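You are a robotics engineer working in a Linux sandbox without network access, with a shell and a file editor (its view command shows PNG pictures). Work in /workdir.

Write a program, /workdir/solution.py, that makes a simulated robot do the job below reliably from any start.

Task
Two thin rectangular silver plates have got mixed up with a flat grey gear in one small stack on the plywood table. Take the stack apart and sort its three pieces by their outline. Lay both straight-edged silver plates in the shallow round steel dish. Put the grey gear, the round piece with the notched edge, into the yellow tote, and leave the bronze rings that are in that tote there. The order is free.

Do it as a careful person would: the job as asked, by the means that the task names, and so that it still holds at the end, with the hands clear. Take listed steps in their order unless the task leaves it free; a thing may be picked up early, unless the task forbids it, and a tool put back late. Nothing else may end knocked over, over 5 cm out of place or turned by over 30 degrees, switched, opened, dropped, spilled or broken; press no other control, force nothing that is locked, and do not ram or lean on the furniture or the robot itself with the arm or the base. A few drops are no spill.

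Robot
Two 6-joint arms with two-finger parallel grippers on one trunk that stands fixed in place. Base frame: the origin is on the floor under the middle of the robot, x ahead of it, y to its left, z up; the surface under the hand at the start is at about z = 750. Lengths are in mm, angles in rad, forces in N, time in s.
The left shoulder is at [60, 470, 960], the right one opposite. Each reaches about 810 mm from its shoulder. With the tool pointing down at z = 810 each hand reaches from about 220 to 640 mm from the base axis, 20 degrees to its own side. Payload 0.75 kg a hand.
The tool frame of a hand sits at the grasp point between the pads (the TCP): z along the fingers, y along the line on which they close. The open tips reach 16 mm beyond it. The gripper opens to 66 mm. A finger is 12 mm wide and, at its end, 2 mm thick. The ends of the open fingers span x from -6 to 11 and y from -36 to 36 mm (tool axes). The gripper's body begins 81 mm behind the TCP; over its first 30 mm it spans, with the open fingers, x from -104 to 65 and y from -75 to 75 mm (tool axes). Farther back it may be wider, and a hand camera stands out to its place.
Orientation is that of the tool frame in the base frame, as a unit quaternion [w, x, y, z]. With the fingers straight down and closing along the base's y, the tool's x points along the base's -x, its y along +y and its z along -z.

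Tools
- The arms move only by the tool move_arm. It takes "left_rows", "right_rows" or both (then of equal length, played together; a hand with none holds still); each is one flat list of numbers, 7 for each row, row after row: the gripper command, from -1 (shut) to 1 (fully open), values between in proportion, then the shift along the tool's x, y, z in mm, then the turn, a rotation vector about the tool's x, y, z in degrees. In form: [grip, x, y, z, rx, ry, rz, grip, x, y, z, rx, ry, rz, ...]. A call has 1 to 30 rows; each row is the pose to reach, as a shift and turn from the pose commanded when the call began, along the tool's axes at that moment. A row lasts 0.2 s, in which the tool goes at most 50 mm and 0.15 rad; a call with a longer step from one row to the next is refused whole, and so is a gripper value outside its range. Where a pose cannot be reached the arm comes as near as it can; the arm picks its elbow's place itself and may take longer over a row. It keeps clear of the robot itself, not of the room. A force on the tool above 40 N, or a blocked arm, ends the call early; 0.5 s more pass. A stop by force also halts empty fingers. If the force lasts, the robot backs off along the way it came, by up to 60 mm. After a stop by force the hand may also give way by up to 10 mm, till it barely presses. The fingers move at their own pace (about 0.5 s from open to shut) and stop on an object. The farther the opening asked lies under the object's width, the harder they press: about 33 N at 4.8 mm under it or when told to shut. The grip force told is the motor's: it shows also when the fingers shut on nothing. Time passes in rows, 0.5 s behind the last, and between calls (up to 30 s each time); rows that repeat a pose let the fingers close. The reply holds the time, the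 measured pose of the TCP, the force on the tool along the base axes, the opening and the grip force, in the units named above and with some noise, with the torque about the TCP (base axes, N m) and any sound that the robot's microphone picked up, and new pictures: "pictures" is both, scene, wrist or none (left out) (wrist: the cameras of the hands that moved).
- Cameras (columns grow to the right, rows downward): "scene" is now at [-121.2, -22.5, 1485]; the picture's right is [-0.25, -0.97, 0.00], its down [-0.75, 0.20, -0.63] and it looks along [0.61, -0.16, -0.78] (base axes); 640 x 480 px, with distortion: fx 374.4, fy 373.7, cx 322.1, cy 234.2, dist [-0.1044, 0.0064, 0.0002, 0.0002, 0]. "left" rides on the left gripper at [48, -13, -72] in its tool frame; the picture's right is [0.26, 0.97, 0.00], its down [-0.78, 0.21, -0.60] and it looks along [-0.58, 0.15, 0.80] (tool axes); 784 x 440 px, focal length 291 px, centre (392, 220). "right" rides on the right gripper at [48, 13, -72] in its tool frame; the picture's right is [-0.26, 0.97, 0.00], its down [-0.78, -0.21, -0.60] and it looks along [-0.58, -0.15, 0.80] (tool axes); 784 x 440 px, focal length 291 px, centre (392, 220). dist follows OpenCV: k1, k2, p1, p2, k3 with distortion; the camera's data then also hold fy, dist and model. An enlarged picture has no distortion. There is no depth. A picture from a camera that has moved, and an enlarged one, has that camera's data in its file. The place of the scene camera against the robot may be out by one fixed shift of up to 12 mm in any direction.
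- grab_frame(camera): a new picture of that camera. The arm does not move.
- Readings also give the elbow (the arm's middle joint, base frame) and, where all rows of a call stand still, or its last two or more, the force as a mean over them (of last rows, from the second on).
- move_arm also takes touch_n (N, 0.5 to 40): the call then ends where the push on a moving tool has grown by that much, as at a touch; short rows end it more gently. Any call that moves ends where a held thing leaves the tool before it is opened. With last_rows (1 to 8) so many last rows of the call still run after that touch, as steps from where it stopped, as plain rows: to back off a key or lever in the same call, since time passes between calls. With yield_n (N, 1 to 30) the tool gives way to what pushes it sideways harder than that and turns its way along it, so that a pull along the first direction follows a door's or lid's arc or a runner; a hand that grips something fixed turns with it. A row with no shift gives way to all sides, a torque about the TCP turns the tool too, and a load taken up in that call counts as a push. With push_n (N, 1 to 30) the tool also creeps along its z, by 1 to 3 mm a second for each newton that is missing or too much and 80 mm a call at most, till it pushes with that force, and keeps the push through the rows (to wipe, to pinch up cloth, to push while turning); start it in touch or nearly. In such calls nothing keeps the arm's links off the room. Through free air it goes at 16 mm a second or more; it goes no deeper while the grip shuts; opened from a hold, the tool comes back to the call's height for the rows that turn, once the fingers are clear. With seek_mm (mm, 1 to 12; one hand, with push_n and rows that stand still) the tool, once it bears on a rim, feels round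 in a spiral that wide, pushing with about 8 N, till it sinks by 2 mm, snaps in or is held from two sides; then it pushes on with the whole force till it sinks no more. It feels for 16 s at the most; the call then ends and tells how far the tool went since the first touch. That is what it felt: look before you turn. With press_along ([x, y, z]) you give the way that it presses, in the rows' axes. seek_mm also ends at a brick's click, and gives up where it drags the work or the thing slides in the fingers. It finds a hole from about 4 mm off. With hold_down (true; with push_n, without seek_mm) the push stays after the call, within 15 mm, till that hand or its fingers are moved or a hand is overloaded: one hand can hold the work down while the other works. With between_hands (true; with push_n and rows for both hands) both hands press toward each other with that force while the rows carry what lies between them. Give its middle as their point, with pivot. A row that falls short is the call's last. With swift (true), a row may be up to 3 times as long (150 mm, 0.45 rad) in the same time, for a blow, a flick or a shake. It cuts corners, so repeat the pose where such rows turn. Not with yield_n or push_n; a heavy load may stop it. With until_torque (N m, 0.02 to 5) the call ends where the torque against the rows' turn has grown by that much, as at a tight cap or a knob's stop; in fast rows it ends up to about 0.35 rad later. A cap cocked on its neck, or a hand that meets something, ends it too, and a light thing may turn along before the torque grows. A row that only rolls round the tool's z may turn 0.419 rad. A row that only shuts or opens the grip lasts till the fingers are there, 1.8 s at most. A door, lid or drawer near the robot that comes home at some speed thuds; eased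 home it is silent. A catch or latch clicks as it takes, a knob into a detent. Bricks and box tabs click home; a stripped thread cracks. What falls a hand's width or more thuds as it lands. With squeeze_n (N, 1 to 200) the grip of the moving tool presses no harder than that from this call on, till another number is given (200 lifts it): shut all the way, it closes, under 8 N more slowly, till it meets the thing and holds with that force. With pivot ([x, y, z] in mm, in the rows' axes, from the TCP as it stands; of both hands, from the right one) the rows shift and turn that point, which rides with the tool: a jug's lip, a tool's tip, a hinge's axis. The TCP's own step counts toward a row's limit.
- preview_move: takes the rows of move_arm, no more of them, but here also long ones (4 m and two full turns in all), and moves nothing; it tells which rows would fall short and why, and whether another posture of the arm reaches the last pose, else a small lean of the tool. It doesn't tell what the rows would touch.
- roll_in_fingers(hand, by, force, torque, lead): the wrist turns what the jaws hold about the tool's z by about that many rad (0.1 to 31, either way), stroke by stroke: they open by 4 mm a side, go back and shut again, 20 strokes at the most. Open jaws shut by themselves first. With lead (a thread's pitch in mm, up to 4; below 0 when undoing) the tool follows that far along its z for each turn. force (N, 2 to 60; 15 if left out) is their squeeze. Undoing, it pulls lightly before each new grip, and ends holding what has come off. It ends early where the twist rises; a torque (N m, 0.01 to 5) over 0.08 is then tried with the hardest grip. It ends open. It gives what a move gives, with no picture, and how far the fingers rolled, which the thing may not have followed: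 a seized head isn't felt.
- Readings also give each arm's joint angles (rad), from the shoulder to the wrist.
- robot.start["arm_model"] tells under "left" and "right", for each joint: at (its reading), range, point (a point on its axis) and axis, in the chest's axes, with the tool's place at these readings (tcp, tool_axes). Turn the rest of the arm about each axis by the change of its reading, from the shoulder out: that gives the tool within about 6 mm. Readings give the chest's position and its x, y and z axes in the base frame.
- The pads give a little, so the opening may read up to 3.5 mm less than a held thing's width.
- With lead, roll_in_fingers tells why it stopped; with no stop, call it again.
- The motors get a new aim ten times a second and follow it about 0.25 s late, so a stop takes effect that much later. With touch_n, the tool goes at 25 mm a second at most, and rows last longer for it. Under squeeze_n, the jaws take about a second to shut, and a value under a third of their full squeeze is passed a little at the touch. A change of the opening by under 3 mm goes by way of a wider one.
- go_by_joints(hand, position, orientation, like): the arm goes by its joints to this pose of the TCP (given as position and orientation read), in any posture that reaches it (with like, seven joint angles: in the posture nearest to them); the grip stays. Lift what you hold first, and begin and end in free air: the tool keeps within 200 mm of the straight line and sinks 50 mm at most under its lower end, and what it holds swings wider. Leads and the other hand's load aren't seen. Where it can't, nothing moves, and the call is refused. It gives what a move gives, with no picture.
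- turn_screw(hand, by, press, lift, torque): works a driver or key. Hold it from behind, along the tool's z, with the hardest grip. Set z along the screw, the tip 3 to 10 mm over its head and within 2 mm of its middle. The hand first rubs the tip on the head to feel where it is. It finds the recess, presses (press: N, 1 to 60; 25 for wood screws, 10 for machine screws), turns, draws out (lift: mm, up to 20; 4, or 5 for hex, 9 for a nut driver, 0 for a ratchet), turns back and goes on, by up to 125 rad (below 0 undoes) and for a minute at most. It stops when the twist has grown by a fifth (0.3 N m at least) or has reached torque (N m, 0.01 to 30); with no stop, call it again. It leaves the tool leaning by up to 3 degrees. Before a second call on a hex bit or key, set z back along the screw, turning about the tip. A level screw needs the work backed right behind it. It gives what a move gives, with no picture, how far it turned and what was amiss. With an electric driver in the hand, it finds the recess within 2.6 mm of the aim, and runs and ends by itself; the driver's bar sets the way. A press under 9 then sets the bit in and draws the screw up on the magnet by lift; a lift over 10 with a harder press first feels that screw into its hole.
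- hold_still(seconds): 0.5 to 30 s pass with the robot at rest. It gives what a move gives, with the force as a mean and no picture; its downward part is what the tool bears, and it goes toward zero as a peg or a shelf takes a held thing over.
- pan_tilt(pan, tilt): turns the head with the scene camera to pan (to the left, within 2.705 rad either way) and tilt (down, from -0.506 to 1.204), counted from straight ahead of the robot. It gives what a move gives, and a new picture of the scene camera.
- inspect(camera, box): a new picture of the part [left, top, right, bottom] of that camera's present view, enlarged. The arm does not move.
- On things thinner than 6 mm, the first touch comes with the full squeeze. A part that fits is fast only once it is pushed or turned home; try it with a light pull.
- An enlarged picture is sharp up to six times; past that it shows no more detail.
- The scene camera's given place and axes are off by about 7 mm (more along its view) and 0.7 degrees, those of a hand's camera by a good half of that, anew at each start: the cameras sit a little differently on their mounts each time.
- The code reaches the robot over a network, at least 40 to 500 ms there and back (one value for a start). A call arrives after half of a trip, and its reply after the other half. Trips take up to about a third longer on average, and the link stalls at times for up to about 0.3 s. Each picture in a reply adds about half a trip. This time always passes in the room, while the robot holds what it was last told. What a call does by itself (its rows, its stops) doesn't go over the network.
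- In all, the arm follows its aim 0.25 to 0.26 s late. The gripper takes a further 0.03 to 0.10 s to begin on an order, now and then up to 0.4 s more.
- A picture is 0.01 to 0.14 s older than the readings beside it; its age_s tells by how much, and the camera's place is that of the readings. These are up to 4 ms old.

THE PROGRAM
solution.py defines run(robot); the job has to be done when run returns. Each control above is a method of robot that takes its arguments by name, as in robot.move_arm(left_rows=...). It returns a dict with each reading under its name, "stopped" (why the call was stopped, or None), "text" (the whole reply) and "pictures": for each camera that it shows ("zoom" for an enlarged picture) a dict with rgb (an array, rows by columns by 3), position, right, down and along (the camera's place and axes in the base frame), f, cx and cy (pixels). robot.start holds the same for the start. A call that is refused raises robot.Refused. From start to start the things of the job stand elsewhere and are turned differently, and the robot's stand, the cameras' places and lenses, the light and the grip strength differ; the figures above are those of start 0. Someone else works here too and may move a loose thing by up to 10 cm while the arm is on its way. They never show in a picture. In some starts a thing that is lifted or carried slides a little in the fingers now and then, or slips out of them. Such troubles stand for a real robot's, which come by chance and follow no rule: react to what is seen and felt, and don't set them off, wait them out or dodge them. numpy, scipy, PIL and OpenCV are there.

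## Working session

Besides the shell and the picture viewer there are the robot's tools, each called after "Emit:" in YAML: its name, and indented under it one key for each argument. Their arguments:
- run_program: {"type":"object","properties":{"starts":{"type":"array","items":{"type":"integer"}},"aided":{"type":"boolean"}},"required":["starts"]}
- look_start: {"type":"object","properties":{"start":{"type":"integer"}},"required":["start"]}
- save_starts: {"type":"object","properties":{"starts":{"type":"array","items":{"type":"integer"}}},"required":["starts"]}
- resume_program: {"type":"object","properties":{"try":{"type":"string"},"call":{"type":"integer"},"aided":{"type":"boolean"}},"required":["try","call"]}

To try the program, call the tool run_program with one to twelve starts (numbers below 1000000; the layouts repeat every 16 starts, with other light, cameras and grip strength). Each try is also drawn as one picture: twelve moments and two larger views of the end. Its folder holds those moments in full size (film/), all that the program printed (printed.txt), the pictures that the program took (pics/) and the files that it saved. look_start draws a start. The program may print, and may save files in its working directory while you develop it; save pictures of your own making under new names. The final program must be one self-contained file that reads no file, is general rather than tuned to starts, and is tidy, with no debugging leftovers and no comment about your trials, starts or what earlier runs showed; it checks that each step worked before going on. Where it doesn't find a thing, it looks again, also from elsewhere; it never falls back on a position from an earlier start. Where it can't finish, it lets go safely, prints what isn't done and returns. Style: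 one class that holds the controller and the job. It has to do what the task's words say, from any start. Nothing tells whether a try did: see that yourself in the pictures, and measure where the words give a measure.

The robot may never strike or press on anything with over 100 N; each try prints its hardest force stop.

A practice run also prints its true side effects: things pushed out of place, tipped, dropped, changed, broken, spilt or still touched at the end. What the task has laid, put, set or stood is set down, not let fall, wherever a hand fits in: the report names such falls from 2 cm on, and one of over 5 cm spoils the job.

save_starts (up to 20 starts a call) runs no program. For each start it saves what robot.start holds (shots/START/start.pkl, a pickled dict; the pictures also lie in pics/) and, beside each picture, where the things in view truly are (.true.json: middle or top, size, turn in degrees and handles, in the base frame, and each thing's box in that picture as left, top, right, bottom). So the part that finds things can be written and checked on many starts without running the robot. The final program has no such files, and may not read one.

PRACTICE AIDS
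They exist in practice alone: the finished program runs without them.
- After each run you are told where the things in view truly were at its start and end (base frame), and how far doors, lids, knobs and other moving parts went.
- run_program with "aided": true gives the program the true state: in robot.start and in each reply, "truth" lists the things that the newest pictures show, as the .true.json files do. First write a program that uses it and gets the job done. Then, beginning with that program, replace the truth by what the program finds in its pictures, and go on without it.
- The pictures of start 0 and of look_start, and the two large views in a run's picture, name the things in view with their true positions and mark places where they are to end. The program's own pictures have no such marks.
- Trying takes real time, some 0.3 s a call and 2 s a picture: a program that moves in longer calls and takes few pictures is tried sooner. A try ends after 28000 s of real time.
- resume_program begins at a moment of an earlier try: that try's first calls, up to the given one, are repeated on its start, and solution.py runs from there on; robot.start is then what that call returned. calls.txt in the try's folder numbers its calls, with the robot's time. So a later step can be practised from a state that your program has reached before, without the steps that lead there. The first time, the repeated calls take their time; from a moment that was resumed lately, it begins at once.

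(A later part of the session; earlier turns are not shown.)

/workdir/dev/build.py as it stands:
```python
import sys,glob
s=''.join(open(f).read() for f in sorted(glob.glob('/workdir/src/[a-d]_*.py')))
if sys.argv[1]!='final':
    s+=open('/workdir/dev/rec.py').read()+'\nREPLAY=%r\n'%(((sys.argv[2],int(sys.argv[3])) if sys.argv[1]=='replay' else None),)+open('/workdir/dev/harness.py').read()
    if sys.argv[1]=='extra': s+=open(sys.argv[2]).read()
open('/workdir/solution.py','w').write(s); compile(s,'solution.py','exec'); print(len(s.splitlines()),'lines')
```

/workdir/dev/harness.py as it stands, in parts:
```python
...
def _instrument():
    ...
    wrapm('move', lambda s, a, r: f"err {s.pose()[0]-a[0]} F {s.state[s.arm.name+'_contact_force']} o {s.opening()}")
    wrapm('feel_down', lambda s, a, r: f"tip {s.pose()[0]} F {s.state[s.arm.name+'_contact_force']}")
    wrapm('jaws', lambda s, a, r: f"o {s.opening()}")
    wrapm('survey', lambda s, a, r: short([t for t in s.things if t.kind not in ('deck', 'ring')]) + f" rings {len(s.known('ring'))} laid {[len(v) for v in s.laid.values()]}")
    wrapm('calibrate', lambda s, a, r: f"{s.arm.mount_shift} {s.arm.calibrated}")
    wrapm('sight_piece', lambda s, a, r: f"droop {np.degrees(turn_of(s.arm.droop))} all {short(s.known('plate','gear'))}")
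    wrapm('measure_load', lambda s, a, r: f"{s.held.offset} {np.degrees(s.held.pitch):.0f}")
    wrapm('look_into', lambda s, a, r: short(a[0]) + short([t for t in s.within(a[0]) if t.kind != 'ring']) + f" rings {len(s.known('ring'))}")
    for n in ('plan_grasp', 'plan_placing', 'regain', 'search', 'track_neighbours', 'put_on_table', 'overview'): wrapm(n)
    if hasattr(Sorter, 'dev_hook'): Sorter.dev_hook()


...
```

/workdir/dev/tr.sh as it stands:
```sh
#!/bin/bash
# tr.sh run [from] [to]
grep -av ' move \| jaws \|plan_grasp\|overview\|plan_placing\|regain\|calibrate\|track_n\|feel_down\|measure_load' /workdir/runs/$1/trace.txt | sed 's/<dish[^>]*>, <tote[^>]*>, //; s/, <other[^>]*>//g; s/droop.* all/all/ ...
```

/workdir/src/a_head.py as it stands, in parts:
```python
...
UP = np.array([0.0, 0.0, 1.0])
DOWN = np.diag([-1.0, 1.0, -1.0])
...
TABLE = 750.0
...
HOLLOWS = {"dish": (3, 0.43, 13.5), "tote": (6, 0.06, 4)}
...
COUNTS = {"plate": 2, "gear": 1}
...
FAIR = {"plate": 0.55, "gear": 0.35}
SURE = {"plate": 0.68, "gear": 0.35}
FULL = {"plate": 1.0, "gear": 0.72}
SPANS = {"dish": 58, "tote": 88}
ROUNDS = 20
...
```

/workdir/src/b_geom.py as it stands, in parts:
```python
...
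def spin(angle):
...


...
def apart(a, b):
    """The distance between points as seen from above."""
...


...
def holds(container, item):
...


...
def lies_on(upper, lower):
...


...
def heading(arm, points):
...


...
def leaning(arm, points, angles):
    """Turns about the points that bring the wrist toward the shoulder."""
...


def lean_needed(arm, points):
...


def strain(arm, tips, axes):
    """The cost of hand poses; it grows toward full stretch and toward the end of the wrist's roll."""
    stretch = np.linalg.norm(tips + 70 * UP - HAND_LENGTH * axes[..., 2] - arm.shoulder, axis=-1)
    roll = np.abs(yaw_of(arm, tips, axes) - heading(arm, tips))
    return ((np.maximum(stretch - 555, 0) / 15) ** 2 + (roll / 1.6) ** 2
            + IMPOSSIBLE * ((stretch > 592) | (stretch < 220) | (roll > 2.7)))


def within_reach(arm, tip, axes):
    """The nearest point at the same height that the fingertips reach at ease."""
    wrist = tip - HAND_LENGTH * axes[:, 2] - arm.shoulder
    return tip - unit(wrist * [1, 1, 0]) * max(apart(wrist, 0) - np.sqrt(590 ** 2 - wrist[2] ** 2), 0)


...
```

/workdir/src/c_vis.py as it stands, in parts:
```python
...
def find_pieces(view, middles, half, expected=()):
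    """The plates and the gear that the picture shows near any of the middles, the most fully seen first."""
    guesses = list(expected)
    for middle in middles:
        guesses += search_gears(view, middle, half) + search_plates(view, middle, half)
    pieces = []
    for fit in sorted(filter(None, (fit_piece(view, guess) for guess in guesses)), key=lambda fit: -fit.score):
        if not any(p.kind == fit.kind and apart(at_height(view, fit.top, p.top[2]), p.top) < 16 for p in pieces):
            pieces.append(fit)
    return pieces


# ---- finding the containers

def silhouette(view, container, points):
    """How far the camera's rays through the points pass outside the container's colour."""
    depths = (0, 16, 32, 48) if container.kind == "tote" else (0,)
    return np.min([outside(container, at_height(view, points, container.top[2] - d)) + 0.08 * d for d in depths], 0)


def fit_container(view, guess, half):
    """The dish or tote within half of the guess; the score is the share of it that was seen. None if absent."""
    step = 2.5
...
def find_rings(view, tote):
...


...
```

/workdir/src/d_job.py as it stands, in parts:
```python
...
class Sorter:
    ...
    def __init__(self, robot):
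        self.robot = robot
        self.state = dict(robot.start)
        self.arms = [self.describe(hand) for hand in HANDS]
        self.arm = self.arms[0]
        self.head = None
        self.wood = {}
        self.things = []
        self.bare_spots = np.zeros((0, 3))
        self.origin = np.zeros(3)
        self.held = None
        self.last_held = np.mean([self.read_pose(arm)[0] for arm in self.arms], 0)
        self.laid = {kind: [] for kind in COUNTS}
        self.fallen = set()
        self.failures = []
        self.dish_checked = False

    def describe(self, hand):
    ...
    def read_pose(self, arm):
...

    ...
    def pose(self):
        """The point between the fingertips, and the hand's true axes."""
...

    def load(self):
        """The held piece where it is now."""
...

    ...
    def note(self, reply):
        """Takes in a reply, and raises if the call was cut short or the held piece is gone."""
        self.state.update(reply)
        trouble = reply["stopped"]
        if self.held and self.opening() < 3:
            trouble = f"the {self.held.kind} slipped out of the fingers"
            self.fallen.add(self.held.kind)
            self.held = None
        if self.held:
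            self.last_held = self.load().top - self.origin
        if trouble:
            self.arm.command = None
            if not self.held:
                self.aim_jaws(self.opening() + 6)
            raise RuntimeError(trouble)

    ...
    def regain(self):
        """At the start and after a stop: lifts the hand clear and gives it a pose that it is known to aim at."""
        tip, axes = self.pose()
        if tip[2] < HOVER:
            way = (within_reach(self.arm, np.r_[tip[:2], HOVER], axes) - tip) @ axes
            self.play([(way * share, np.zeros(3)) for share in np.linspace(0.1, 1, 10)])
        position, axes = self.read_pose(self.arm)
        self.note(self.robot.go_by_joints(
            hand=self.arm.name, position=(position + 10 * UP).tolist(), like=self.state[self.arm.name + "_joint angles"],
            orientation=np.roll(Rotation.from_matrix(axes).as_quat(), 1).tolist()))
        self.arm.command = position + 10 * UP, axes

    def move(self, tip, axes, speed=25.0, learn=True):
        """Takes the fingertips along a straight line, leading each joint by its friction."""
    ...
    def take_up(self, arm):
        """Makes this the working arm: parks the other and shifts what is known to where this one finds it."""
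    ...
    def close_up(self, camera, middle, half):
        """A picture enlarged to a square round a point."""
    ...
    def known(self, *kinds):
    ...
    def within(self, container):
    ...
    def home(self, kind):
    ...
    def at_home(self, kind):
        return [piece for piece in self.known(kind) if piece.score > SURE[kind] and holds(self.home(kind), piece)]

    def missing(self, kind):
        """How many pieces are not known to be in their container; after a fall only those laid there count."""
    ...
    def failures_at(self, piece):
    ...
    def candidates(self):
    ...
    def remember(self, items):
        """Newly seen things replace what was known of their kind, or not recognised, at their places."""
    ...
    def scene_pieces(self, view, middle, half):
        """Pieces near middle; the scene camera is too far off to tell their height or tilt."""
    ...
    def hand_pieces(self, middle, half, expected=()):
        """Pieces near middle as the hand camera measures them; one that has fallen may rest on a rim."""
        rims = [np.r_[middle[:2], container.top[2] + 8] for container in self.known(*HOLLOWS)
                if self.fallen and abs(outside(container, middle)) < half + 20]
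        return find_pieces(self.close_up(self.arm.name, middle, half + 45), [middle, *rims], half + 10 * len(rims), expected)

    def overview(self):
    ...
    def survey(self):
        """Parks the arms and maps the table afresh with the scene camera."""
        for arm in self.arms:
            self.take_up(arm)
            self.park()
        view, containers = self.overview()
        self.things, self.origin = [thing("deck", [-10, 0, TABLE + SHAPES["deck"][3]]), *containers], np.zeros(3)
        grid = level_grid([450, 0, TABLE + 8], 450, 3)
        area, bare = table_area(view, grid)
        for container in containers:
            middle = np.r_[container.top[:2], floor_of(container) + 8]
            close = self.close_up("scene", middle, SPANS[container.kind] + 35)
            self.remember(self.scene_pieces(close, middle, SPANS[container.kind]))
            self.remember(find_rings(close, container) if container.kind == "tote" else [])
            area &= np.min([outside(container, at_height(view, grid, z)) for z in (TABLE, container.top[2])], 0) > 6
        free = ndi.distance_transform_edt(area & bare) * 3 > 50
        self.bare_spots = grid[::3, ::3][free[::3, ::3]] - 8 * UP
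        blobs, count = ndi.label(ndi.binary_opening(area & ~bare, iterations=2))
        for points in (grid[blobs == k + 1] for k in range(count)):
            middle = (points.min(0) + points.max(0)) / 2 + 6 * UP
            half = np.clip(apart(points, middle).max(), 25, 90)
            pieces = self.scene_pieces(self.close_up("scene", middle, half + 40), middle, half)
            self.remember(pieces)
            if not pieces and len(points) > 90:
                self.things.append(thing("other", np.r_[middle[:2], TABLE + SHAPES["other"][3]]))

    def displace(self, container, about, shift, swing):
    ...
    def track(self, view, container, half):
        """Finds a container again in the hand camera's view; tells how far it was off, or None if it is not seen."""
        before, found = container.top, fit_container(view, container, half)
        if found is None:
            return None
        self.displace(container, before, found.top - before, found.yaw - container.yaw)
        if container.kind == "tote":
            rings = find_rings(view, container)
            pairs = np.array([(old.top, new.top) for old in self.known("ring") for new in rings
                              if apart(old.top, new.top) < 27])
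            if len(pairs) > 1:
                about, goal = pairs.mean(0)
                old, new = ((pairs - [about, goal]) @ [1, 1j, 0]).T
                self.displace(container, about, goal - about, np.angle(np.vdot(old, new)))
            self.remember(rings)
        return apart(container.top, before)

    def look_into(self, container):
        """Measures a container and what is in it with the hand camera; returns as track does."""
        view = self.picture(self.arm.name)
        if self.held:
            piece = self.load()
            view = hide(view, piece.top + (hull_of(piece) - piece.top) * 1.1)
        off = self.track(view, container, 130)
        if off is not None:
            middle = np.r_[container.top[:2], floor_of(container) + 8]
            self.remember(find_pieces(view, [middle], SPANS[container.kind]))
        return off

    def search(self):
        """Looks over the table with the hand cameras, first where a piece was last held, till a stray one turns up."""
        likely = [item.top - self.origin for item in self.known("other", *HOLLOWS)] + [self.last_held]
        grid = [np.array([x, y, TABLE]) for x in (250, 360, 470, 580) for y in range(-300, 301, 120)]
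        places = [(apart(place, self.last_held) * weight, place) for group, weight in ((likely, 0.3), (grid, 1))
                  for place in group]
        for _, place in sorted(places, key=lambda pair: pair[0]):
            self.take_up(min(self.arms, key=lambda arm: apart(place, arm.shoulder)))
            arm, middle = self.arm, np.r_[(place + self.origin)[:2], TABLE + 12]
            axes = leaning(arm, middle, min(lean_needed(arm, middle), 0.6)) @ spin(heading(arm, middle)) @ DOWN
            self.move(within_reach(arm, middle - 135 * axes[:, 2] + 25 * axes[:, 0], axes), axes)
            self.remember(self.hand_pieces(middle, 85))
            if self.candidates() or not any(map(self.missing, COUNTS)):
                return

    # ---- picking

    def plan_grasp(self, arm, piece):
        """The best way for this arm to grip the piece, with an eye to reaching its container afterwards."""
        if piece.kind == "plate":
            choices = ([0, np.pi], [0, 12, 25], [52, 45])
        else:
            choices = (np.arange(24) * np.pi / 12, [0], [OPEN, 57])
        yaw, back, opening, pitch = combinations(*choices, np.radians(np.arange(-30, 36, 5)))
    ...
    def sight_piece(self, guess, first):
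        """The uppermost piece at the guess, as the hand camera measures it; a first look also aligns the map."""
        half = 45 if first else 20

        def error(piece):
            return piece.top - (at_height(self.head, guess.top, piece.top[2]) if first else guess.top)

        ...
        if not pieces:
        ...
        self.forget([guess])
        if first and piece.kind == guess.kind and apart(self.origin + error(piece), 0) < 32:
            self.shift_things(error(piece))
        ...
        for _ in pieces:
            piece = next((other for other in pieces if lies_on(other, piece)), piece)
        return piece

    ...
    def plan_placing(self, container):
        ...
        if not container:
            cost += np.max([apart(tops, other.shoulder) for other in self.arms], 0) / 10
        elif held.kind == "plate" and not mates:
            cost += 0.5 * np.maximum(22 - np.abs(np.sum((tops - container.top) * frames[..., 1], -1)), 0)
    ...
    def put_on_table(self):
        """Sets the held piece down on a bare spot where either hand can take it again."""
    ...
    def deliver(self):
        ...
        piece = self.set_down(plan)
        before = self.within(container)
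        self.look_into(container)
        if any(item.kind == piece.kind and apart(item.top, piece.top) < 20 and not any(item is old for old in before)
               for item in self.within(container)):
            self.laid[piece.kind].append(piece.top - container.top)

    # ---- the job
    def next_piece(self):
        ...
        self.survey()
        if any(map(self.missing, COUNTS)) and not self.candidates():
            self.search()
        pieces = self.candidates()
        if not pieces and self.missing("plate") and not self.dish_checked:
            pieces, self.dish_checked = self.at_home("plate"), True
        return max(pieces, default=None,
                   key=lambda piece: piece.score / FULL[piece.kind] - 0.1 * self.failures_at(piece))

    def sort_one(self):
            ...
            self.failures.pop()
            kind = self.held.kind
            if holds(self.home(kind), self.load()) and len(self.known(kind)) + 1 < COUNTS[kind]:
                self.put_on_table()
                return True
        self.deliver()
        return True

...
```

```bash
cd /workdir; cp -r src src_014b; cat > /tmp/ed.py <<'EOF'
import re
def sub(path, old, new):
    s=open(path).read(); assert s.count(old)==1,(path,old,s.count(old)); open(path,'w').write(s.replace(old,new))
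A,B,C,D=['/workdir/src/'+n for n in ('a_head.py','b_geom.py','c_vis.py','d_job.py')]
sub(A,'''SURE = {"plate": 0.68, "gear": 0.35}
FULL = {"plate": 1.0, "gear": 0.72}
''','''SURE = {"plate": 0.68, "gear": 0.45}
''')
sub(B,'(stretch > 592)','(stretch > 590)')
sub(B,'np.sqrt(590 ** 2','np.sqrt(583 ** 2')
sub(C,'''    return pieces


# ---- finding the containers''','''    return pieces


def margin(piece):
    """How much better a piece fits its picture than a reflection or a label would."""
    return piece.score - SURE[piece.kind]


def sure(pieces):
    return [piece for piece in pieces if margin(piece) > 0]


# ---- finding the containers''')
sub(D,'''        self.last_held = np.mean([self.read_pose(arm)[0] for arm in self.arms], 0)
''','')
sub(D,'''        self.fallen = set()
        self.failures = []
        self.dish_checked = False
''','''        self.fallen = {}
        self.failures = []
''')
sub(D,'''            self.fallen.add(self.held.kind)
            self.held = None
        if self.held:
            self.last_held = self.load().top - self.origin
''','''            self.fallen[self.held.kind], self.held = self.load().top - self.origin, None
''')
sub(D,'''        self.note(self.robot.go_by_joints(
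            hand=self.arm.name, position=(position + 10 * UP).tolist(), like=self.state[self.arm.name + "_joint angles"],
            orientation=np.roll(Rotation.from_matrix(axes).as_quat(), 1).tolist()))
        self.arm.command = position + 10 * UP, axes
''','''        position, quaternion = position + 10 * UP, np.roll(Rotation.from_matrix(axes).as_quat(), 1)
        self.note(self.robot.go_by_joints(hand=self.arm.name, position=position.tolist(),
                                          orientation=quaternion.tolist(),
                                          like=self.state[self.arm.name + "_joint angles"]))
        self.arm.command = position, axes
''')
sub(D,'''        return [piece for piece in self.known(kind) if piece.score > SURE[kind] and holds(self.home(kind), piece)]
''','''        return [piece for piece in sure(self.known(kind)) if holds(self.home(kind), piece)]
''')
sub(D,'''        return find_pieces(self.close_up(self.arm.name, middle, half + 45), [middle, *rims], half + 10 * len(rims), expected)
''','''        view = self.close_up(self.arm.name, middle, half + 45)
        return find_pieces(view, [middle, *rims], half + 10 * len(rims), expected)
''')
sub(D,'''            self.remember(self.scene_pieces(close, middle, SPANS[container.kind]))
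''','''            self.remember(sure(self.scene_pieces(close, middle, SPANS[container.kind])))
''')
sub(D,'''        before, found = container.top, fit_container(view, container, half)
        if found is None:
            return None
        self.displace(container, before, found.top - before, found.yaw - container.yaw)
        if container.kind == "tote":
            rings = find_rings(view, container)
            pairs = np.array([(old.top, new.top) for old in self.known("ring") for new in rings
                              if apart(old.top, new.top) < 27])
            if len(pairs) > 1:
                about, goal = pairs.mean(0)
                old, new = ((pairs - [about, goal]) @ [1, 1j, 0]).T
                self.displace(container, about, goal - about, np.angle(np.vdot(old, new)))
            self.remember(rings)
        return apart(container.top, before)
''','''        before = container.top
        if container.kind == "dish" or self.pose()[0][2] > container.top[2]:
            found = fit_container(view, container, half)
            if found is None:
                return None
            self.displace(container, before, found.top - before, found.yaw - container.yaw)
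        if container.kind == "tote":
            self.track_rings(view, container)
        return apart(container.top, before)

    def track_rings(self, view, tote):
        """Refines the tote's place by the rings in it, which show even where its walls are out of view."""
        rings = find_rings(view, tote)
        pairs = np.array([(old.top, new.top) for old in self.known("ring") for new in rings
                          if apart(old.top, new.top) < 27])
        if len(pairs) > 1:
            about, goal = pairs.mean(0)
            old, new = ((pairs - [about, goal]) @ [1, 1j, 0]).T
            self.displace(tote, about, goal - about, np.angle(np.vdot(old, new)))
        self.remember(rings)
''')
sub(D,'''            self.remember(find_pieces(view, [middle], SPANS[container.kind]))
''','''            self.remember(sure(find_pieces(view, [middle], SPANS[container.kind])))
''')
s=open(D).read()
i=s.index('    def search(self):'); j=s.index('    # ---- picking')
s=s[:i]+'''    def lookouts(self, kinds):
        """Places at which to look for lost pieces, each with a turn of the hand; the likeliest come first."""
        falls = [self.fallen[kind] for kind in kinds if kind in self.fallen]
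        likely = [(place, 0.0) for place in falls] + [(item.top - self.origin, 0.0) for item in self.known("other")]
        likely += [(item.top - self.origin, yaw) for item in self.known(*HOLLOWS) for yaw in (0.0, 1.4, -1.4)]
        grid = [(np.array([x, y, TABLE]), 0.0) for x in (250, 360, 470, 580) for y in range(-300, 301, 120)]
        ranks = [weight * apart(falls or [self.head["eye"]], place).min() + 60 * abs(yaw)
                 for group, weight in ((likely, 0.3), (grid, 1.0)) for place, yaw in group]
        return [(likely + grid)[k] for k in np.argsort(ranks)]

    def search(self, kinds):
        """Looks over the table with the hand cameras till a piece of these kinds turns up."""
        for place, yaw in self.lookouts(kinds):
            self.take_up(min(self.arms, key=lambda arm: apart(place, arm.shoulder)))
            arm, middle = self.arm, np.r_[(place + self.origin)[:2], TABLE + 12]
            lean = leaning(arm, middle, min(lean_needed(arm, middle), 0.6))
            axes = lean @ spin(heading(arm, middle) + yaw) @ DOWN
            self.move(within_reach(arm, middle - 135 * axes[:, 2] + 25 * axes[:, 0], axes), axes)
            self.remember([piece for piece in sure(self.hand_pieces(middle, 85)) if piece.kind in kinds])
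            if self.candidates() or not any(map(self.missing, kinds)):
                return

'''+s[j:]
open(D,'w').write(s)
sub(D,'apart(self.origin + error(piece), 0) < 32','apart(self.origin + error(piece), 0) < 45')
sub(D,'''            piece = next((other for other in pieces if lies_on(other, piece)), piece)
''','''            above = [other for other in pieces if lies_on(other, piece) and margin(other) > min(margin(piece), 0)]
            piece = max(above, key=margin, default=piece)
''')
sub(D,'''            cost += np.max([apart(tops, other.shoulder) for other in self.arms], 0) / 10
''','''            cost += np.abs(np.max([apart(tops, other.shoulder) for other in self.arms], 0) - 560) / 10
''')
sub(D,'''        if any(map(self.missing, COUNTS)) and not self.candidates():
            self.search()
        pieces = self.candidates()
        if not pieces and self.missing("plate") and not self.dish_checked:
            pieces, self.dish_checked = self.at_home("plate"), True
        return max(pieces, default=None,
                   key=lambda piece: piece.score / FULL[piece.kind] - 0.1 * self.failures_at(piece))
''','''        lost = [kind for kind in COUNTS if self.missing(kind)]
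        if lost and not self.candidates():
            self.search(lost)
        return max(self.candidates(), key=lambda piece: margin(piece) - 0.1 * self.failures_at(piece), default=None)
''')
sub(D,'''            kind = self.held.kind
            if holds(self.home(kind), self.load()) and len(self.known(kind)) + 1 < COUNTS[kind]:
                self.put_on_table()
                return True
''','')
EOF
python3 /tmp/ed.py && python3 dev/build.py final && awk 'length>120' solution.py; grep -n "last_held\|FULL\|dish_checked" solution.py; grep -ah "look_into" runs/013_*/trace.txt | grep -ao "<plate[^>]*>\|<gear[^>]*>" | grep -ao "^<[a-z]*\|s[0-9.]*>" | paste - - | sort | awk '{k=$1" "substr($2,2,3); c[k]++} END{for(k in c) print k,c[k]}' | sort
```

```text
1259 lines
<gear 0.9 2
<gear 1.0 9
<plate 0.5 8
<plate 0.6 2
<plate 0.7 10
<plate 0.8 20
<plate 0.9 17
<plate 1.0 15
```

```bash
cd /workdir; grep -a "look_into" runs/013_*/trace.txt | grep -a "plate[^>]*s0\.[56]" | sed 's/<dish[^>]*>//g; s/  */ /g; s/runs.013_//; s/trace.txt//' | cut -c1-220; echo; for r in 013_start100 013_start104; do W=200 dev/tr.sh $r | grep -a "survey\|look_into" | sed 's/<dish[^>]*>//g; s/<tote[^>]*>//g'; done
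```

```text
start102/: 58.0 #36 look_into [] -> 2.4 [<plate [447.8 111.9 765.8] y168 t2 s0.61>] rings 6
start102/: 169.6 #100 look_into [] -> 1.5 [<plate [442.9 114. 766.4] y168 t1 s0.69>] rings 6
start103/: 54.9 #35 look_into [] -> 1.5 [<plate [340.2 89.3 764.8] y166 t1 s0.87>, <plate [355.2 117.3 779.3] y168 t19 s0.57>] rings 6
start104/: 95.3 #57 look_into [<tote [ 570.9 -106. 800. ] y-46 t0 s1.20>] -> 5.3 <tote [ 570.1 -100.8 800. ] y-46 t0 s1.20>[<plate [ 571. -167.8 762. ] y44 t0 s0.57>] rings 6
start104/: 101.5 #60 look_into [<tote [ 570.1 -100.8 800. ] y-46 t0 s1.20>] -> 4.1 <tote [ 566.1 -101.7 800. ] y-46 t0 s1.20>[<plate [ 566.9 -168.7 762. ] y44 t0 s0.57>] rings 6
start104/: 107.2 #62 look_into [<tote [ 566.1 -101.7 800. ] y-46 t0 s1.20>] -> 0.7 <tote [ 566.7 -102. 800. ] y-45 t0 s1.20>[<plate [ 568. -169. 762.] y44 t0 s0.57>] rings 6
start104/: 121.0 #69 look_into [<tote [ 566.7 -102. 800. ] y-45 t0 s1.20>] -> 3.5 <tote [569. -99.4 800. ] y-45 t0 s1.20>[<plate [ 570.2 -166.4 762. ] y44 t0 s0.57>, <gear [ 551.6 -114.2 766.6] y0 t0 s1.00>] rings 6
start105/: 172.2 #104 look_into [] -> 1.6 [<plate [580.3 177.7 768.6] y167 t0 s0.77>, <plate [585.6 131.1 765.5] y169 t10 s0.57>] rings 6
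start109/: 143.7 #90 look_into [] -> 2.1 [<plate [369. 126.5 771.5] y165 t0 s0.99>, <plate [350.7 131.3 771.5] y161 t0 s0.56>] rings 6
start109/: 147.3 #92 look_into [] -> 0.6 [<plate [369.3 126.5 771.5] y166 t0 s0.99>, <plate [350.9 130.9 771.5] y162 t0 s0.56>] rings 6

 9.8 #10 survey [] -> None [<plate [301.3 49.5 764. ] y0 t0 s1.00>] rings 6 laid [0, 0]
 37.1 #25 look_into [] -> 6.0 [] rings 6
 40.6 #27 look_into [] -> 0.7 [] rings 6
 53.9 #35 look_into [] -> 1.5 [<plate [389.4 293.9 764.8] y167 t1 s0.85>] rings 6
 58.8 #42 survey [] -> None [<plate [389.1 282.2 771.5] y165 t0 s0.93>, <gear [298.9 49.2 764. ] y0 t0 s0.80>, <plate [291.4 48.4 764. ] y0 t0 s0.72>] rings 6 laid [1, 0]
 87.8 #57 look_into [] -> 1.1 [] rings 6
 93.8 #59 look_into [] -> 0.7 [] rings 6
 109.2 #68 look_into [] -> 2.2 [<gear [357.3 -91.1 768.1] y0 t3 s1.00>] rings 6
 115.2 #75 survey [] -> None [<plate [389.1 282.2 771.5] y165 t0 s0.93>, <gear [367.1 -91.6 762. ] y0 t0 s0.85>, <plate [291.5 49.7 764. ] y0 t0 s1.00>] rings 6 laid [1, 1]
 142.6 #90 look_into [] -> 12.1 [<plate [386.2 293.3 771.5] y166 t0 s0.93>] rings 6
 145.3 #93 look_into [] -> 1.4 [<plate [386.7 294.6 771.5] y167 t0 s0.93>] rings 6
 148.9 #95 look_into [] -> 0.3 [<plate [386.5 294.7 771.5] y168 t0 s0.93>] rings 6
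 164.0 #105 look_into [] -> 2.3 [<plate [387.3 295.5 765.4] y168 t2 s0.93>, <plate [385.3 247.1 765. ] y168 t4 s0.88>] rings 6
 168.9 #111 survey [] -> None [<plate [384.1 234.4 771.5] y167 t0 s1.00>, <plate [388. 281.7 771.5] y166 t0 s0.92>, <gear [367.1 -91.6 762. ] y0 t0 s0.86>] rings 6 laid [2, 1]
 9.8 #10 survey [] -> None [<plate [296.3 34.6 764. ] y-0 t0 s1.00>] rings 7 laid [0, 0]
 38.0 #25 look_into [] -> 3.2 [] rings 7
 41.5 #27 look_into [] -> 0.7 [] rings 7
 55.9 #35 look_into [] -> 3.1 [<plate [407.3 147.9 764.6] y161 t1 s0.81>] rings 7
 61.4 #42 survey [] -> None [<plate [405.4 127.6 771.5] y162 t0 s1.00>, <plate [ 566.9 -177.7 762. ] y43 t0 s0.57>, <plate [286.7 33.8 764. ] y-0 t0 s0.73>, <gear [293.8 34.4 764. ] y0 t0 s0.67>] ring
 95.3 #57 look_into [] -> 5.3 [<plate [ 571. -167.8 762. ] y44 t0 s0.57>] rings 6
 101.5 #60 look_into [] -> 4.1 [<plate [ 566.9 -168.7 762. ] y44 t0 s0.57>] rings 6
 107.2 #62 look_into [] -> 0.7 [<plate [ 568. -169. 762.] y44 t0 s0.57>] rings 6
 121.0 #69 look_into [] -> 3.5 [<plate [ 570.2 -166.4 762. ] y44 t0 s0.57>, <gear [ 551.6 -114.2 766.6] y0 t0 s1.00>] ri
 128.2 #76 survey [] -> None [<plate [405.4 127.6 771.5] y162 t0 s1.00>, <gear [ 552. -125.3 762. ] y0 t0 s0.87>, <plate [286.8 33.1 764. ] y-0 t0 s1.00>] rings 7 laid [1, 1]
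 157.6 #91 look_into [] -> 8.1 [<plate [404.1 147.4 771.5] y163 t0 s1.00>] rings 7
 161.6 #93 look_into [] -> 1.2 [<plate [405.5 147.5 771.5] y164 t0 s1.00>] rings 7
 176.6 #102 look_into [] -> 2.0 [<plate [406.3 142.3 766.2] y165 t3 s0.83>, <plate [419.4 186.5 764.9] y162 t1 s0.83>] ring
 182.0 #108 survey [] -> None [<plate [405.4 122.8 771.5] y166 t0 s1.00>, <plate [417.2 165.9 771.5] y163 t0 s0.96>, <gear [ 552. -125.2 762. ] y0 t0 s0.83>] rings 6 laid [2, 1]
```

```bash
cd /workdir; cat > /tmp/ed2.py <<'EOF'
exec(open('/tmp/ed.py').read().split("sub(A,")[0])
sub(D,'''        before = self.within(container)
        self.look_into(container)
        if any(item.kind == piece.kind and apart(item.top, piece.top) < 20 and not any(item is old for old in before)
               for item in self.within(container)):
            self.laid[piece.kind].append(piece.top - container.top)
''','''        shown = self.hand_pieces(piece.top, 20, [piece])
        if any(fit.kind == piece.kind and apart(fit.top, piece.top) < 20 for fit in shown):
            self.laid[piece.kind].append(piece.top - container.top)
''')
EOF
python3 /tmp/ed2.py && sed -i "s/for n in ('plan_grasp',/for n in ('hand_pieces', 'plan_grasp',/" dev/harness.py && sed -i 's/\\|measure_load/\\|measure_load\\|hand_pieces/' dev/tr.sh && python3 dev/build.py dev
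```

```text
1352 lines
```

Emit:
run_program:
  starts: [112,113,114,115,116,117,118,119,120,121,122,123]

```text
start 112: the program ran to its end; ended at 191 s after 104 calls; force stops 0; side effects: none; picture: runs/015_start112/film.png
truly, at the start (base frame, mm): lot plate middle [290.0, -50.0, 769.0], turned 0.0 degrees; steel parts dish middle [430.0, 30.0, 771.0], turned 0.0 degrees; spur gear middle [290.0, -50.0, 761.0], turned 0.0 degrees; odd parts tote middle [498.0, -182.0, 775.0], turned -147.0 degrees; lot plate middle [290.0, -50.0, 752.0], turned 0.0 degrees; coil bobbin middle [550.0, 180.0, 768.0], turned 0.0 degrees; bronze bush middle [490.0, -117.0, 760.0], turned -127.0 degrees; bronze bush middle [438.0, -156.0, 760.0], turned -160.0 degrees; bronze bush middle [468.0, -201.0, 760.0], turned -152.0 degrees; bronze bush middle [503.0, -245.0, 760.0], turned -162.0 degrees; bronze bush middle [527.0, -163.0, 760.0], turned -170.0 degrees; bronze bush middle [555.0, -213.0, 760.0], turned -123.0 degrees
truly, at the end (base frame, mm): lot plate middle [435.0, 55.0, 766.0], turned -15.0 degrees; steel parts dish middle [430.0, 31.0, 771.0], turned 0.0 degrees; spur gear middle [516.0, -199.0, 760.0], turned 30.0 degrees; odd parts tote middle [498.0, -182.0, 775.0], turned -147.0 degrees; lot plate middle [422.0, 9.0, 766.0], turned -20.0 degrees; bronze bush middle [503.0, -245.0, 760.0], turned -162.0 degrees; bronze bush middle [469.0, -201.0, 760.0], turned -152.0 degrees; bronze bush middle [439.0, -156.0, 760.0], turned -160.0 degrees
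Done: all three pieces are sorted.

start 113: the program ran to its end; ended at 184 s after 106 calls; force stops 0; side effects: none; picture: runs/015_start113/film.png
truly, at the start (base frame, mm): lot plate middle [290.0, 50.0, 769.0], turned 0.0 degrees; steel parts dish middle [407.0, 230.0, 771.0], turned 22.0 degrees; spur gear middle [290.0, 50.0, 761.0], turned 0.0 degrees; odd parts tote middle [430.0, -169.0, 775.0], turned 13.0 degrees; lot plate middle [290.0, 50.0, 752.0], turned 0.0 degrees; bronze bush middle [388.0, -120.0, 760.0], turned 36.0 degrees; bronze bush middle [396.0, -177.0, 760.0], turned -10.0 degrees; bronze bush middle [448.0, -109.0, 760.0], turned -2.0 degrees; bronze bush middle [414.0, -232.0, 760.0], turned 33.0 degrees; bronze bush middle [465.0, -161.0, 760.0], turned 7.0 degrees; bronze bush middle [476.0, -215.0, 760.0], turned 0.0 degrees
truly, at the end (base frame, mm): lot plate middle [401.0, 205.0, 766.0], turned -9.0 degrees; steel parts dish middle [406.0, 230.0, 771.0], turned 23.0 degrees; spur gear middle [422.0, -145.0, 760.0], turned 16.0 degrees; odd parts tote middle [430.0, -169.0, 775.0], turned 13.0 degrees; lot plate middle [410.0, 251.0, 766.0], turned -9.0 degrees; bronze bush middle [414.0, -232.0, 760.0], turned 33.0 degrees; bronze bush middle [396.0, -177.0, 760.0], turned -10.0 degrees; bronze bush middle [476.0, -215.0, 760.0], turned 0.0 degrees; coil bobbin middle [550.0, 280.0, 768.0], turned 0.0 degrees; bronze bush middle [388.0, -120.0, 760.0], turned 36.0 degrees
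Done: all three pieces are sorted.

start 114: the program ran to its end; ended at 192 s after 108 calls; force stops 0; side effects: none; picture: runs/015_start114/film.png
truly, at the start (base frame, mm): lot plate middle [340.0, 50.0, 769.0], turned 0.0 degrees; steel parts dish middle [448.0, 232.0, 771.0], turned 58.0 degrees; spur gear middle [340.0, 50.0, 761.0], turned 0.0 degrees; odd parts tote middle [576.0, -73.0, 775.0], turned 114.0 degrees; lot plate middle [340.0, 50.0, 752.0], turned 0.0 degrees; bronze bush middle [513.0, -67.0, 760.0], turned 99.0 degrees; bronze bush middle [536.0, -124.0, 760.0], turned 137.0 degrees; coil bobbin middle [600.0, 280.0, 768.0], turned 0.0 degrees; bronze bush middle [562.0, -41.0, 760.0], turned 108.0 degrees; bronze bush middle [590.0, -105.0, 760.0], turned 91.0 degrees; bronze bush middle [612.0, -19.0, 760.0], turned 101.0 degrees; bronze bush middle [641.0, -76.0, 760.0], turned 134.0 degrees
truly, at the end (base frame, mm): lot plate middle [443.0, 213.0, 766.0], turned -16.0 degrees; steel parts dish middle [448.0, 233.0, 771.0], turned 56.0 degrees; spur gear middle [553.0, -85.0, 760.0], turned 25.0 degrees; odd parts tote middle [576.0, -73.0, 775.0], turned 114.0 degrees; lot plate middle [454.0, 253.0, 766.0], turned -16.0 degrees
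Done: all three pieces are sorted.

start 115: the program ran to its end; ended at 202 s after 111 calls; force stops 0; side effects: none; picture: runs/015_start115/film.png
truly, at the start (base frame, mm): lot plate middle [290.0, 50.0, 769.0], turned 0.0 degrees; steel parts dish middle [353.0, 234.0, 771.0], turned -40.0 degrees; spur gear middle [290.0, 50.0, 761.0], turned 0.0 degrees; odd parts tote middle [560.0, -20.0, 775.0], turned 144.0 degrees; lot plate middle [290.0, 50.0, 752.0], turned 0.0 degrees; bronze bush middle [503.0, -47.0, 760.0], turned 129.0 degrees; bronze bush middle [531.0, 1.0, 760.0], turned 139.0 degrees; bronze bush middle [551.0, -84.0, 760.0], turned 168.0 degrees; bronze bush middle [563.0, 45.0, 760.0], turned 131.0 degrees; bronze bush middle [588.0, -40.0, 760.0], turned 121.0 degrees; bronze bush middle [618.0, 10.0, 760.0], turned 164.0 degrees; coil bobbin middle [550.0, 280.0, 768.0], turned 0.0 degrees
truly, at the end (base frame, mm): lot plate middle [346.0, 207.0, 766.0], turned -11.0 degrees; steel parts dish middle [353.0, 233.0, 771.0], turned -39.0 degrees; spur gear middle [549.0, -38.0, 760.0], turned 56.0 degrees; odd parts tote middle [560.0, -20.0, 775.0], turned 144.0 degrees; lot plate middle [358.0, 253.0, 766.0], turned -11.0 degrees; coil bobbin middle [550.0, 280.0, 768.0], turned 0.0 degrees
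Done: all three pieces are sorted.

start 116: the program ran to its end; ended at 185 s after 110 calls; force stops 0; side effects: none; picture: runs/015_start116/film.png
truly, at the start (base frame, mm): lot plate middle [290.0, 50.0, 769.0], turned 0.0 degrees; steel parts dish middle [382.0, 265.0, 771.0], turned -169.0 degrees; spur gear middle [290.0, 50.0, 761.0], turned 0.0 degrees; odd parts tote middle [370.0, -117.0, 775.0], turned -163.0 degrees; lot plate middle [290.0, 50.0, 752.0], turned 0.0 degrees; bronze bush middle [336.0, -127.0, 760.0], turned -168.0 degrees; bronze bush middle [320.0, -75.0, 760.0], turned -176.0 degrees; bronze bush middle [380.0, -53.0, 760.0], turned -143.0 degrees; bronze bush middle [403.0, -107.0, 760.0], turned 175.0 degrees; bronze bush middle [357.0, -178.0, 760.0], turned -178.0 degrees; bronze bush middle [416.0, -162.0, 760.0], turned -139.0 degrees; coil bobbin middle [550.0, 280.0, 768.0], turned 0.0 degrees
truly, at the end (base frame, mm): lot plate middle [378.0, 245.0, 766.0], turned -16.0 degrees; steel parts dish middle [382.0, 264.0, 771.0], turned -168.0 degrees; spur gear middle [363.0, -88.0, 760.0], turned 30.0 degrees; odd parts tote middle [370.0, -117.0, 775.0], turned -163.0 degrees; lot plate middle [388.0, 286.0, 766.0], turned -15.0 degrees; bronze bush middle [357.0, -178.0, 760.0], turned -178.0 degrees; bronze bush middle [336.0, -127.0, 760.0], turned -168.0 degrees; bronze bush middle [416.0, -162.0, 760.0], turned -139.0 degrees; coil bobbin middle [550.0, 280.0, 768.0], turned 0.0 degrees
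Done: all three pieces are sorted.

start 117: the program ran to its end; ended at 226 s after 127 calls; force stops 0; side effects: none; picture: runs/015_start117/film.png
truly, at the start (base frame, mm): lot plate middle [290.0, 50.0, 769.0], turned 0.0 degrees; steel parts dish middle [460.0, 137.0, 771.0], turned -105.0 degrees; spur gear middle [290.0, 50.0, 761.0], turned 0.0 degrees; odd parts tote middle [566.0, -89.0, 775.0], turned -54.0 degrees; lot plate middle [290.0, 50.0, 752.0], turned 0.0 degrees; bronze bush middle [502.0, -100.0, 760.0], turned -34.0 degrees; bronze bush middle [545.0, -61.0, 760.0], turned -77.0 degrees; bronze bush middle [542.0, -150.0, 760.0], turned -67.0 degrees; bronze bush middle [587.0, -118.0, 760.0], turned -60.0 degrees; bronze bush middle [594.0, -31.0, 760.0], turned -30.0 degrees; bronze bush middle [628.0, -81.0, 760.0], turned -69.0 degrees; coil bobbin middle [550.0, 280.0, 768.0], turned 0.0 degrees
truly, at the end (base frame, mm): lot plate middle [455.0, 110.0, 766.0], turned -11.0 degrees; steel parts dish middle [460.0, 137.0, 771.0], turned -105.0 degrees; spur gear middle [542.0, -107.0, 760.0], turned 35.0 degrees; odd parts tote middle [566.0, -89.0, 775.0], turned -54.0 degrees; lot plate middle [464.0, 155.0, 766.0], turned -16.0 degrees; coil bobbin middle [550.0, 280.0, 768.0], turned 0.0 degrees
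Done: all three pieces are sorted.

start 118: the program ran to its end; ended at 177 s after 111 calls; force stops 0; side effects: none; picture: runs/015_start118/film.png
truly, at the start (base frame, mm): lot plate middle [340.0, -50.0, 769.0], turned 0.0 degrees; steel parts dish middle [440.0, 95.0, 771.0], turned 123.0 degrees; spur gear middle [340.0, -50.0, 761.0], turned 0.0 degrees; odd parts tote middle [442.0, -244.0, 775.0], turned -163.0 degrees; lot plate middle [340.0, -50.0, 752.0], turned 0.0 degrees; bronze bush middle [392.0, -202.0, 760.0], turned -176.0 degrees; bronze bush middle [453.0, -180.0, 760.0], turned -143.0 degrees; bronze bush middle [408.0, -254.0, 760.0], turned -169.0 degrees; coil bobbin middle [600.0, 180.0, 768.0], turned 0.0 degrees; bronze bush middle [475.0, -234.0, 760.0], turned 174.0 degrees; bronze bush middle [429.0, -305.0, 760.0], turned -178.0 degrees; bronze bush middle [488.0, -290.0, 760.0], turned -139.0 degrees
truly, at the end (base frame, mm): lot plate middle [463.0, 83.0, 766.0], turned 50.0 degrees; steel parts dish middle [439.0, 93.0, 771.0], turned 122.0 degrees; spur gear middle [451.0, -268.0, 760.0], turned 31.0 degrees; odd parts tote middle [442.0, -244.0, 775.0], turned -163.0 degrees; lot plate middle [425.0, 112.0, 766.0], turned 41.0 degrees; bronze bush middle [429.0, -305.0, 760.0], turned -178.0 degrees; bronze bush middle [408.0, -254.0, 760.0], turned -169.0 degrees; bronze bush middle [392.0, -202.0, 760.0], turned -176.0 degrees; bronze bush middle [488.0, -290.0, 760.0], turned -139.0 degrees; bronze bush middle [475.0, -234.0, 760.0], turned 174.0 degrees; bronze bush middle [453.0, -180.0, 760.0], turned -143.0 degrees
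Done: all three pieces are sorted.

start 119: the program ran to its end; ended at 203 s after 118 calls; force stops 0; side effects: none; picture: runs/015_start119/film.png
truly, at the start (base frame, mm): lot plate middle [290.0, -50.0, 769.0], turned 0.0 degrees; steel parts dish middle [347.0, 113.0, 771.0], turned -150.0 degrees; spur gear middle [290.0, -50.0, 761.0], turned 0.0 degrees; odd parts tote middle [570.0, -205.0, 775.0], turned -29.0 degrees; lot plate middle [290.0, -50.0, 752.0], turned 0.0 degrees; bronze bush middle [517.0, -242.0, 760.0], turned -9.0 degrees; bronze bush middle [540.0, -188.0, 760.0], turned -52.0 degrees; bronze bush middle [571.0, -140.0, 760.0], turned -5.0 degrees; bronze bush middle [574.0, -270.0, 760.0], turned -42.0 degrees; coil bobbin middle [550.0, 180.0, 768.0], turned 0.0 degrees; bronze bush middle [601.0, -222.0, 760.0], turned -34.0 degrees; bronze bush middle [623.0, -171.0, 760.0], turned -44.0 degrees
truly, at the end (base frame, mm): lot plate middle [338.0, 91.0, 766.0], turned -17.0 degrees; steel parts dish middle [347.0, 113.0, 771.0], turned -150.0 degrees; spur gear middle [587.0, -182.0, 760.0], turned -26.0 degrees; odd parts tote middle [569.0, -207.0, 775.0], turned -29.0 degrees; lot plate middle [358.0, 138.0, 766.0], turned -21.0 degrees; bronze bush middle [515.0, -244.0, 760.0], turned -9.0 degrees
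Done: all three pieces are sorted.

start 120: the program ran to its end; ended at 198 s after 110 calls; force stops 0; side effects: none; picture: runs/015_start120/film.png
truly, at the start (base frame, mm): lot plate middle [290.0, 50.0, 769.0], turned 0.0 degrees; steel parts dish middle [415.0, 164.0, 771.0], turned 85.0 degrees; spur gear middle [290.0, 50.0, 761.0], turned 0.0 degrees; odd parts tote middle [565.0, -97.0, 775.0], turned -46.0 degrees; lot plate middle [290.0, 50.0, 752.0], turned 0.0 degrees; bronze bush middle [503.0, -116.0, 760.0], turned -26.0 degrees; bronze bush middle [541.0, -72.0, 760.0], turned -69.0 degrees; bronze bush middle [549.0, -160.0, 760.0], turned -60.0 degrees; coil bobbin middle [550.0, 280.0, 768.0], turned 0.0 degrees; bronze bush middle [589.0, -123.0, 760.0], turned -52.0 degrees; bronze bush middle [585.0, -35.0, 760.0], turned -23.0 degrees; bronze bush middle [626.0, -81.0, 760.0], turned -61.0 degrees
truly, at the end (base frame, mm): lot plate middle [411.0, 138.0, 766.0], turned -12.0 degrees; steel parts dish middle [415.0, 164.0, 771.0], turned 86.0 degrees; spur gear middle [544.0, -115.0, 760.0], turned 62.0 degrees; odd parts tote middle [564.0, -96.0, 775.0], turned -47.0 degrees; lot plate middle [420.0, 184.0, 766.0], turned -11.0 degrees; coil bobbin middle [550.0, 280.0, 768.0], turned 0.0 degrees
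Done: all three pieces are sorted.

start 121: the program ran to its end; ended at 192 s after 104 calls; force stops 0; side effects: none; picture: runs/015_start121/film.png
truly, at the start (base frame, mm): lot plate middle [290.0, 100.0, 769.0], turned 0.0 degrees; steel parts dish middle [574.0, 156.0, 771.0], turned -133.0 degrees; spur gear middle [290.0, 100.0, 761.0], turned 0.0 degrees; odd parts tote middle [446.0, -87.0, 775.0], turned 78.0 degrees; lot plate middle [290.0, 100.0, 752.0], turned 0.0 degrees; bronze bush middle [384.0, -105.0, 760.0], turned 102.0 degrees; bronze bush middle [399.0, -46.0, 760.0], turned 63.0 degrees; bronze bush middle [439.0, -121.0, 760.0], turned 55.0 degrees; bronze bush middle [454.0, -52.0, 760.0], turned 72.0 degrees; bronze bush middle [497.0, -128.0, 760.0], turned 98.0 degrees; bronze bush middle [507.0, -64.0, 760.0], turned 65.0 degrees; coil bobbin middle [550.0, 330.0, 768.0], turned 0.0 degrees
truly, at the end (base frame, mm): lot plate middle [563.0, 135.0, 766.0], turned -29.0 degrees; steel parts dish middle [574.0, 156.0, 771.0], turned -133.0 degrees; spur gear middle [425.0, -91.0, 766.0], turned -93.0 degrees; odd parts tote middle [446.0, -87.0, 775.0], turned 78.0 degrees; lot plate middle [587.0, 171.0, 766.0], turned -33.0 degrees; coil bobbin middle [550.0, 330.0, 768.0], turned 0.0 degrees
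Done: all three pieces are sorted.

start 122: the program ran to its end; ended at 1031 s after 555 calls; force stops 0; side effects: none; picture: runs/015_start122/film.png
truly, at the start (base frame, mm): lot plate middle [340.0, -50.0, 769.0], turned 0.0 degrees; steel parts dish middle [351.0, 86.0, 771.0], turned 163.0 degrees; spur gear middle [340.0, -50.0, 761.0], turned 0.0 degrees; odd parts tote middle [482.0, -248.0, 775.0], turned -124.0 degrees; lot plate middle [340.0, -50.0, 752.0], turned 0.0 degrees; bronze bush middle [417.0, -247.0, 760.0], turned -137.0 degrees; bronze bush middle [450.0, -192.0, 760.0], turned -104.0 degrees; bronze bush middle [462.0, -277.0, 760.0], turned -129.0 degrees; bronze bush middle [501.0, -219.0, 760.0], turned -147.0 degrees; bronze bush middle [511.0, -304.0, 760.0], turned -139.0 degrees; bronze bush middle [547.0, -254.0, 760.0], turned -100.0 degrees
truly, at the end (base frame, mm): lot plate middle [354.0, 71.0, 766.0], turned -11.0 degrees; steel parts dish middle [353.0, 85.0, 771.0], turned 163.0 degrees; spur gear middle [504.0, -260.0, 760.0], turned -1.0 degrees; odd parts tote middle [482.0, -248.0, 775.0], turned -124.0 degrees; lot plate middle [359.0, 117.0, 766.0], turned -13.0 degrees; bronze bush middle [417.0, -247.0, 760.0], turned -137.0 degrees; bronze bush middle [462.0, -277.0, 760.0], turned -129.0 degrees; bronze bush middle [511.0, -304.0, 760.0], turned -139.0 degrees; bronze bush middle [450.0, -192.0, 760.0], turned -104.0 degrees; bronze bush middle [501.0, -219.0, 760.0], turned -147.0 degrees
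Not done: 1 plate not seen laid in the dish

start 123: the program ran to its end; ended at 213 s after 107 calls; force stops 0; side effects: none; picture: runs/015_start123/film.png
truly, at the start (base frame, mm): lot plate middle [290.0, 0.0, 769.0], turned 0.0 degrees; steel parts dish middle [393.0, 171.0, 771.0], turned 58.0 degrees; spur gear middle [290.0, 0.0, 761.0], turned 0.0 degrees; odd parts tote middle [402.0, -192.0, 775.0], turned 98.0 degrees; lot plate middle [290.0, 0.0, 752.0], turned 0.0 degrees; bronze bush middle [344.0, -169.0, 760.0], turned 83.0 degrees; bronze bush middle [398.0, -157.0, 760.0], turned 92.0 degrees; bronze bush middle [349.0, -230.0, 760.0], turned 121.0 degrees; bronze bush middle [452.0, -150.0, 760.0], turned 84.0 degrees; bronze bush middle [407.0, -226.0, 760.0], turned 75.0 degrees; bronze bush middle [463.0, -213.0, 760.0], turned 118.0 degrees; coil bobbin middle [550.0, 230.0, 768.0], turned 0.0 degrees
truly, at the end (base frame, mm): lot plate middle [383.0, 149.0, 766.0], turned -28.0 degrees; steel parts dish middle [393.0, 170.0, 771.0], turned 58.0 degrees; spur gear middle [428.0, -186.0, 760.0], turned 10.0 degrees; odd parts tote middle [403.0, -193.0, 775.0], turned 97.0 degrees; lot plate middle [403.0, 191.0, 766.0], turned -25.0 degrees; bronze bush middle [350.0, -230.0, 760.0], turned 121.0 degrees; bronze bush middle [407.0, -227.0, 760.0], turned 75.0 degrees; bronze bush middle [344.0, -170.0, 760.0], turned 82.0 degrees; bronze bush middle [464.0, -214.0, 760.0], turned 117.0 degrees; bronze bush middle [398.0, -157.0, 760.0], turned 92.0 degrees
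Done: all three pieces are sorted.
```

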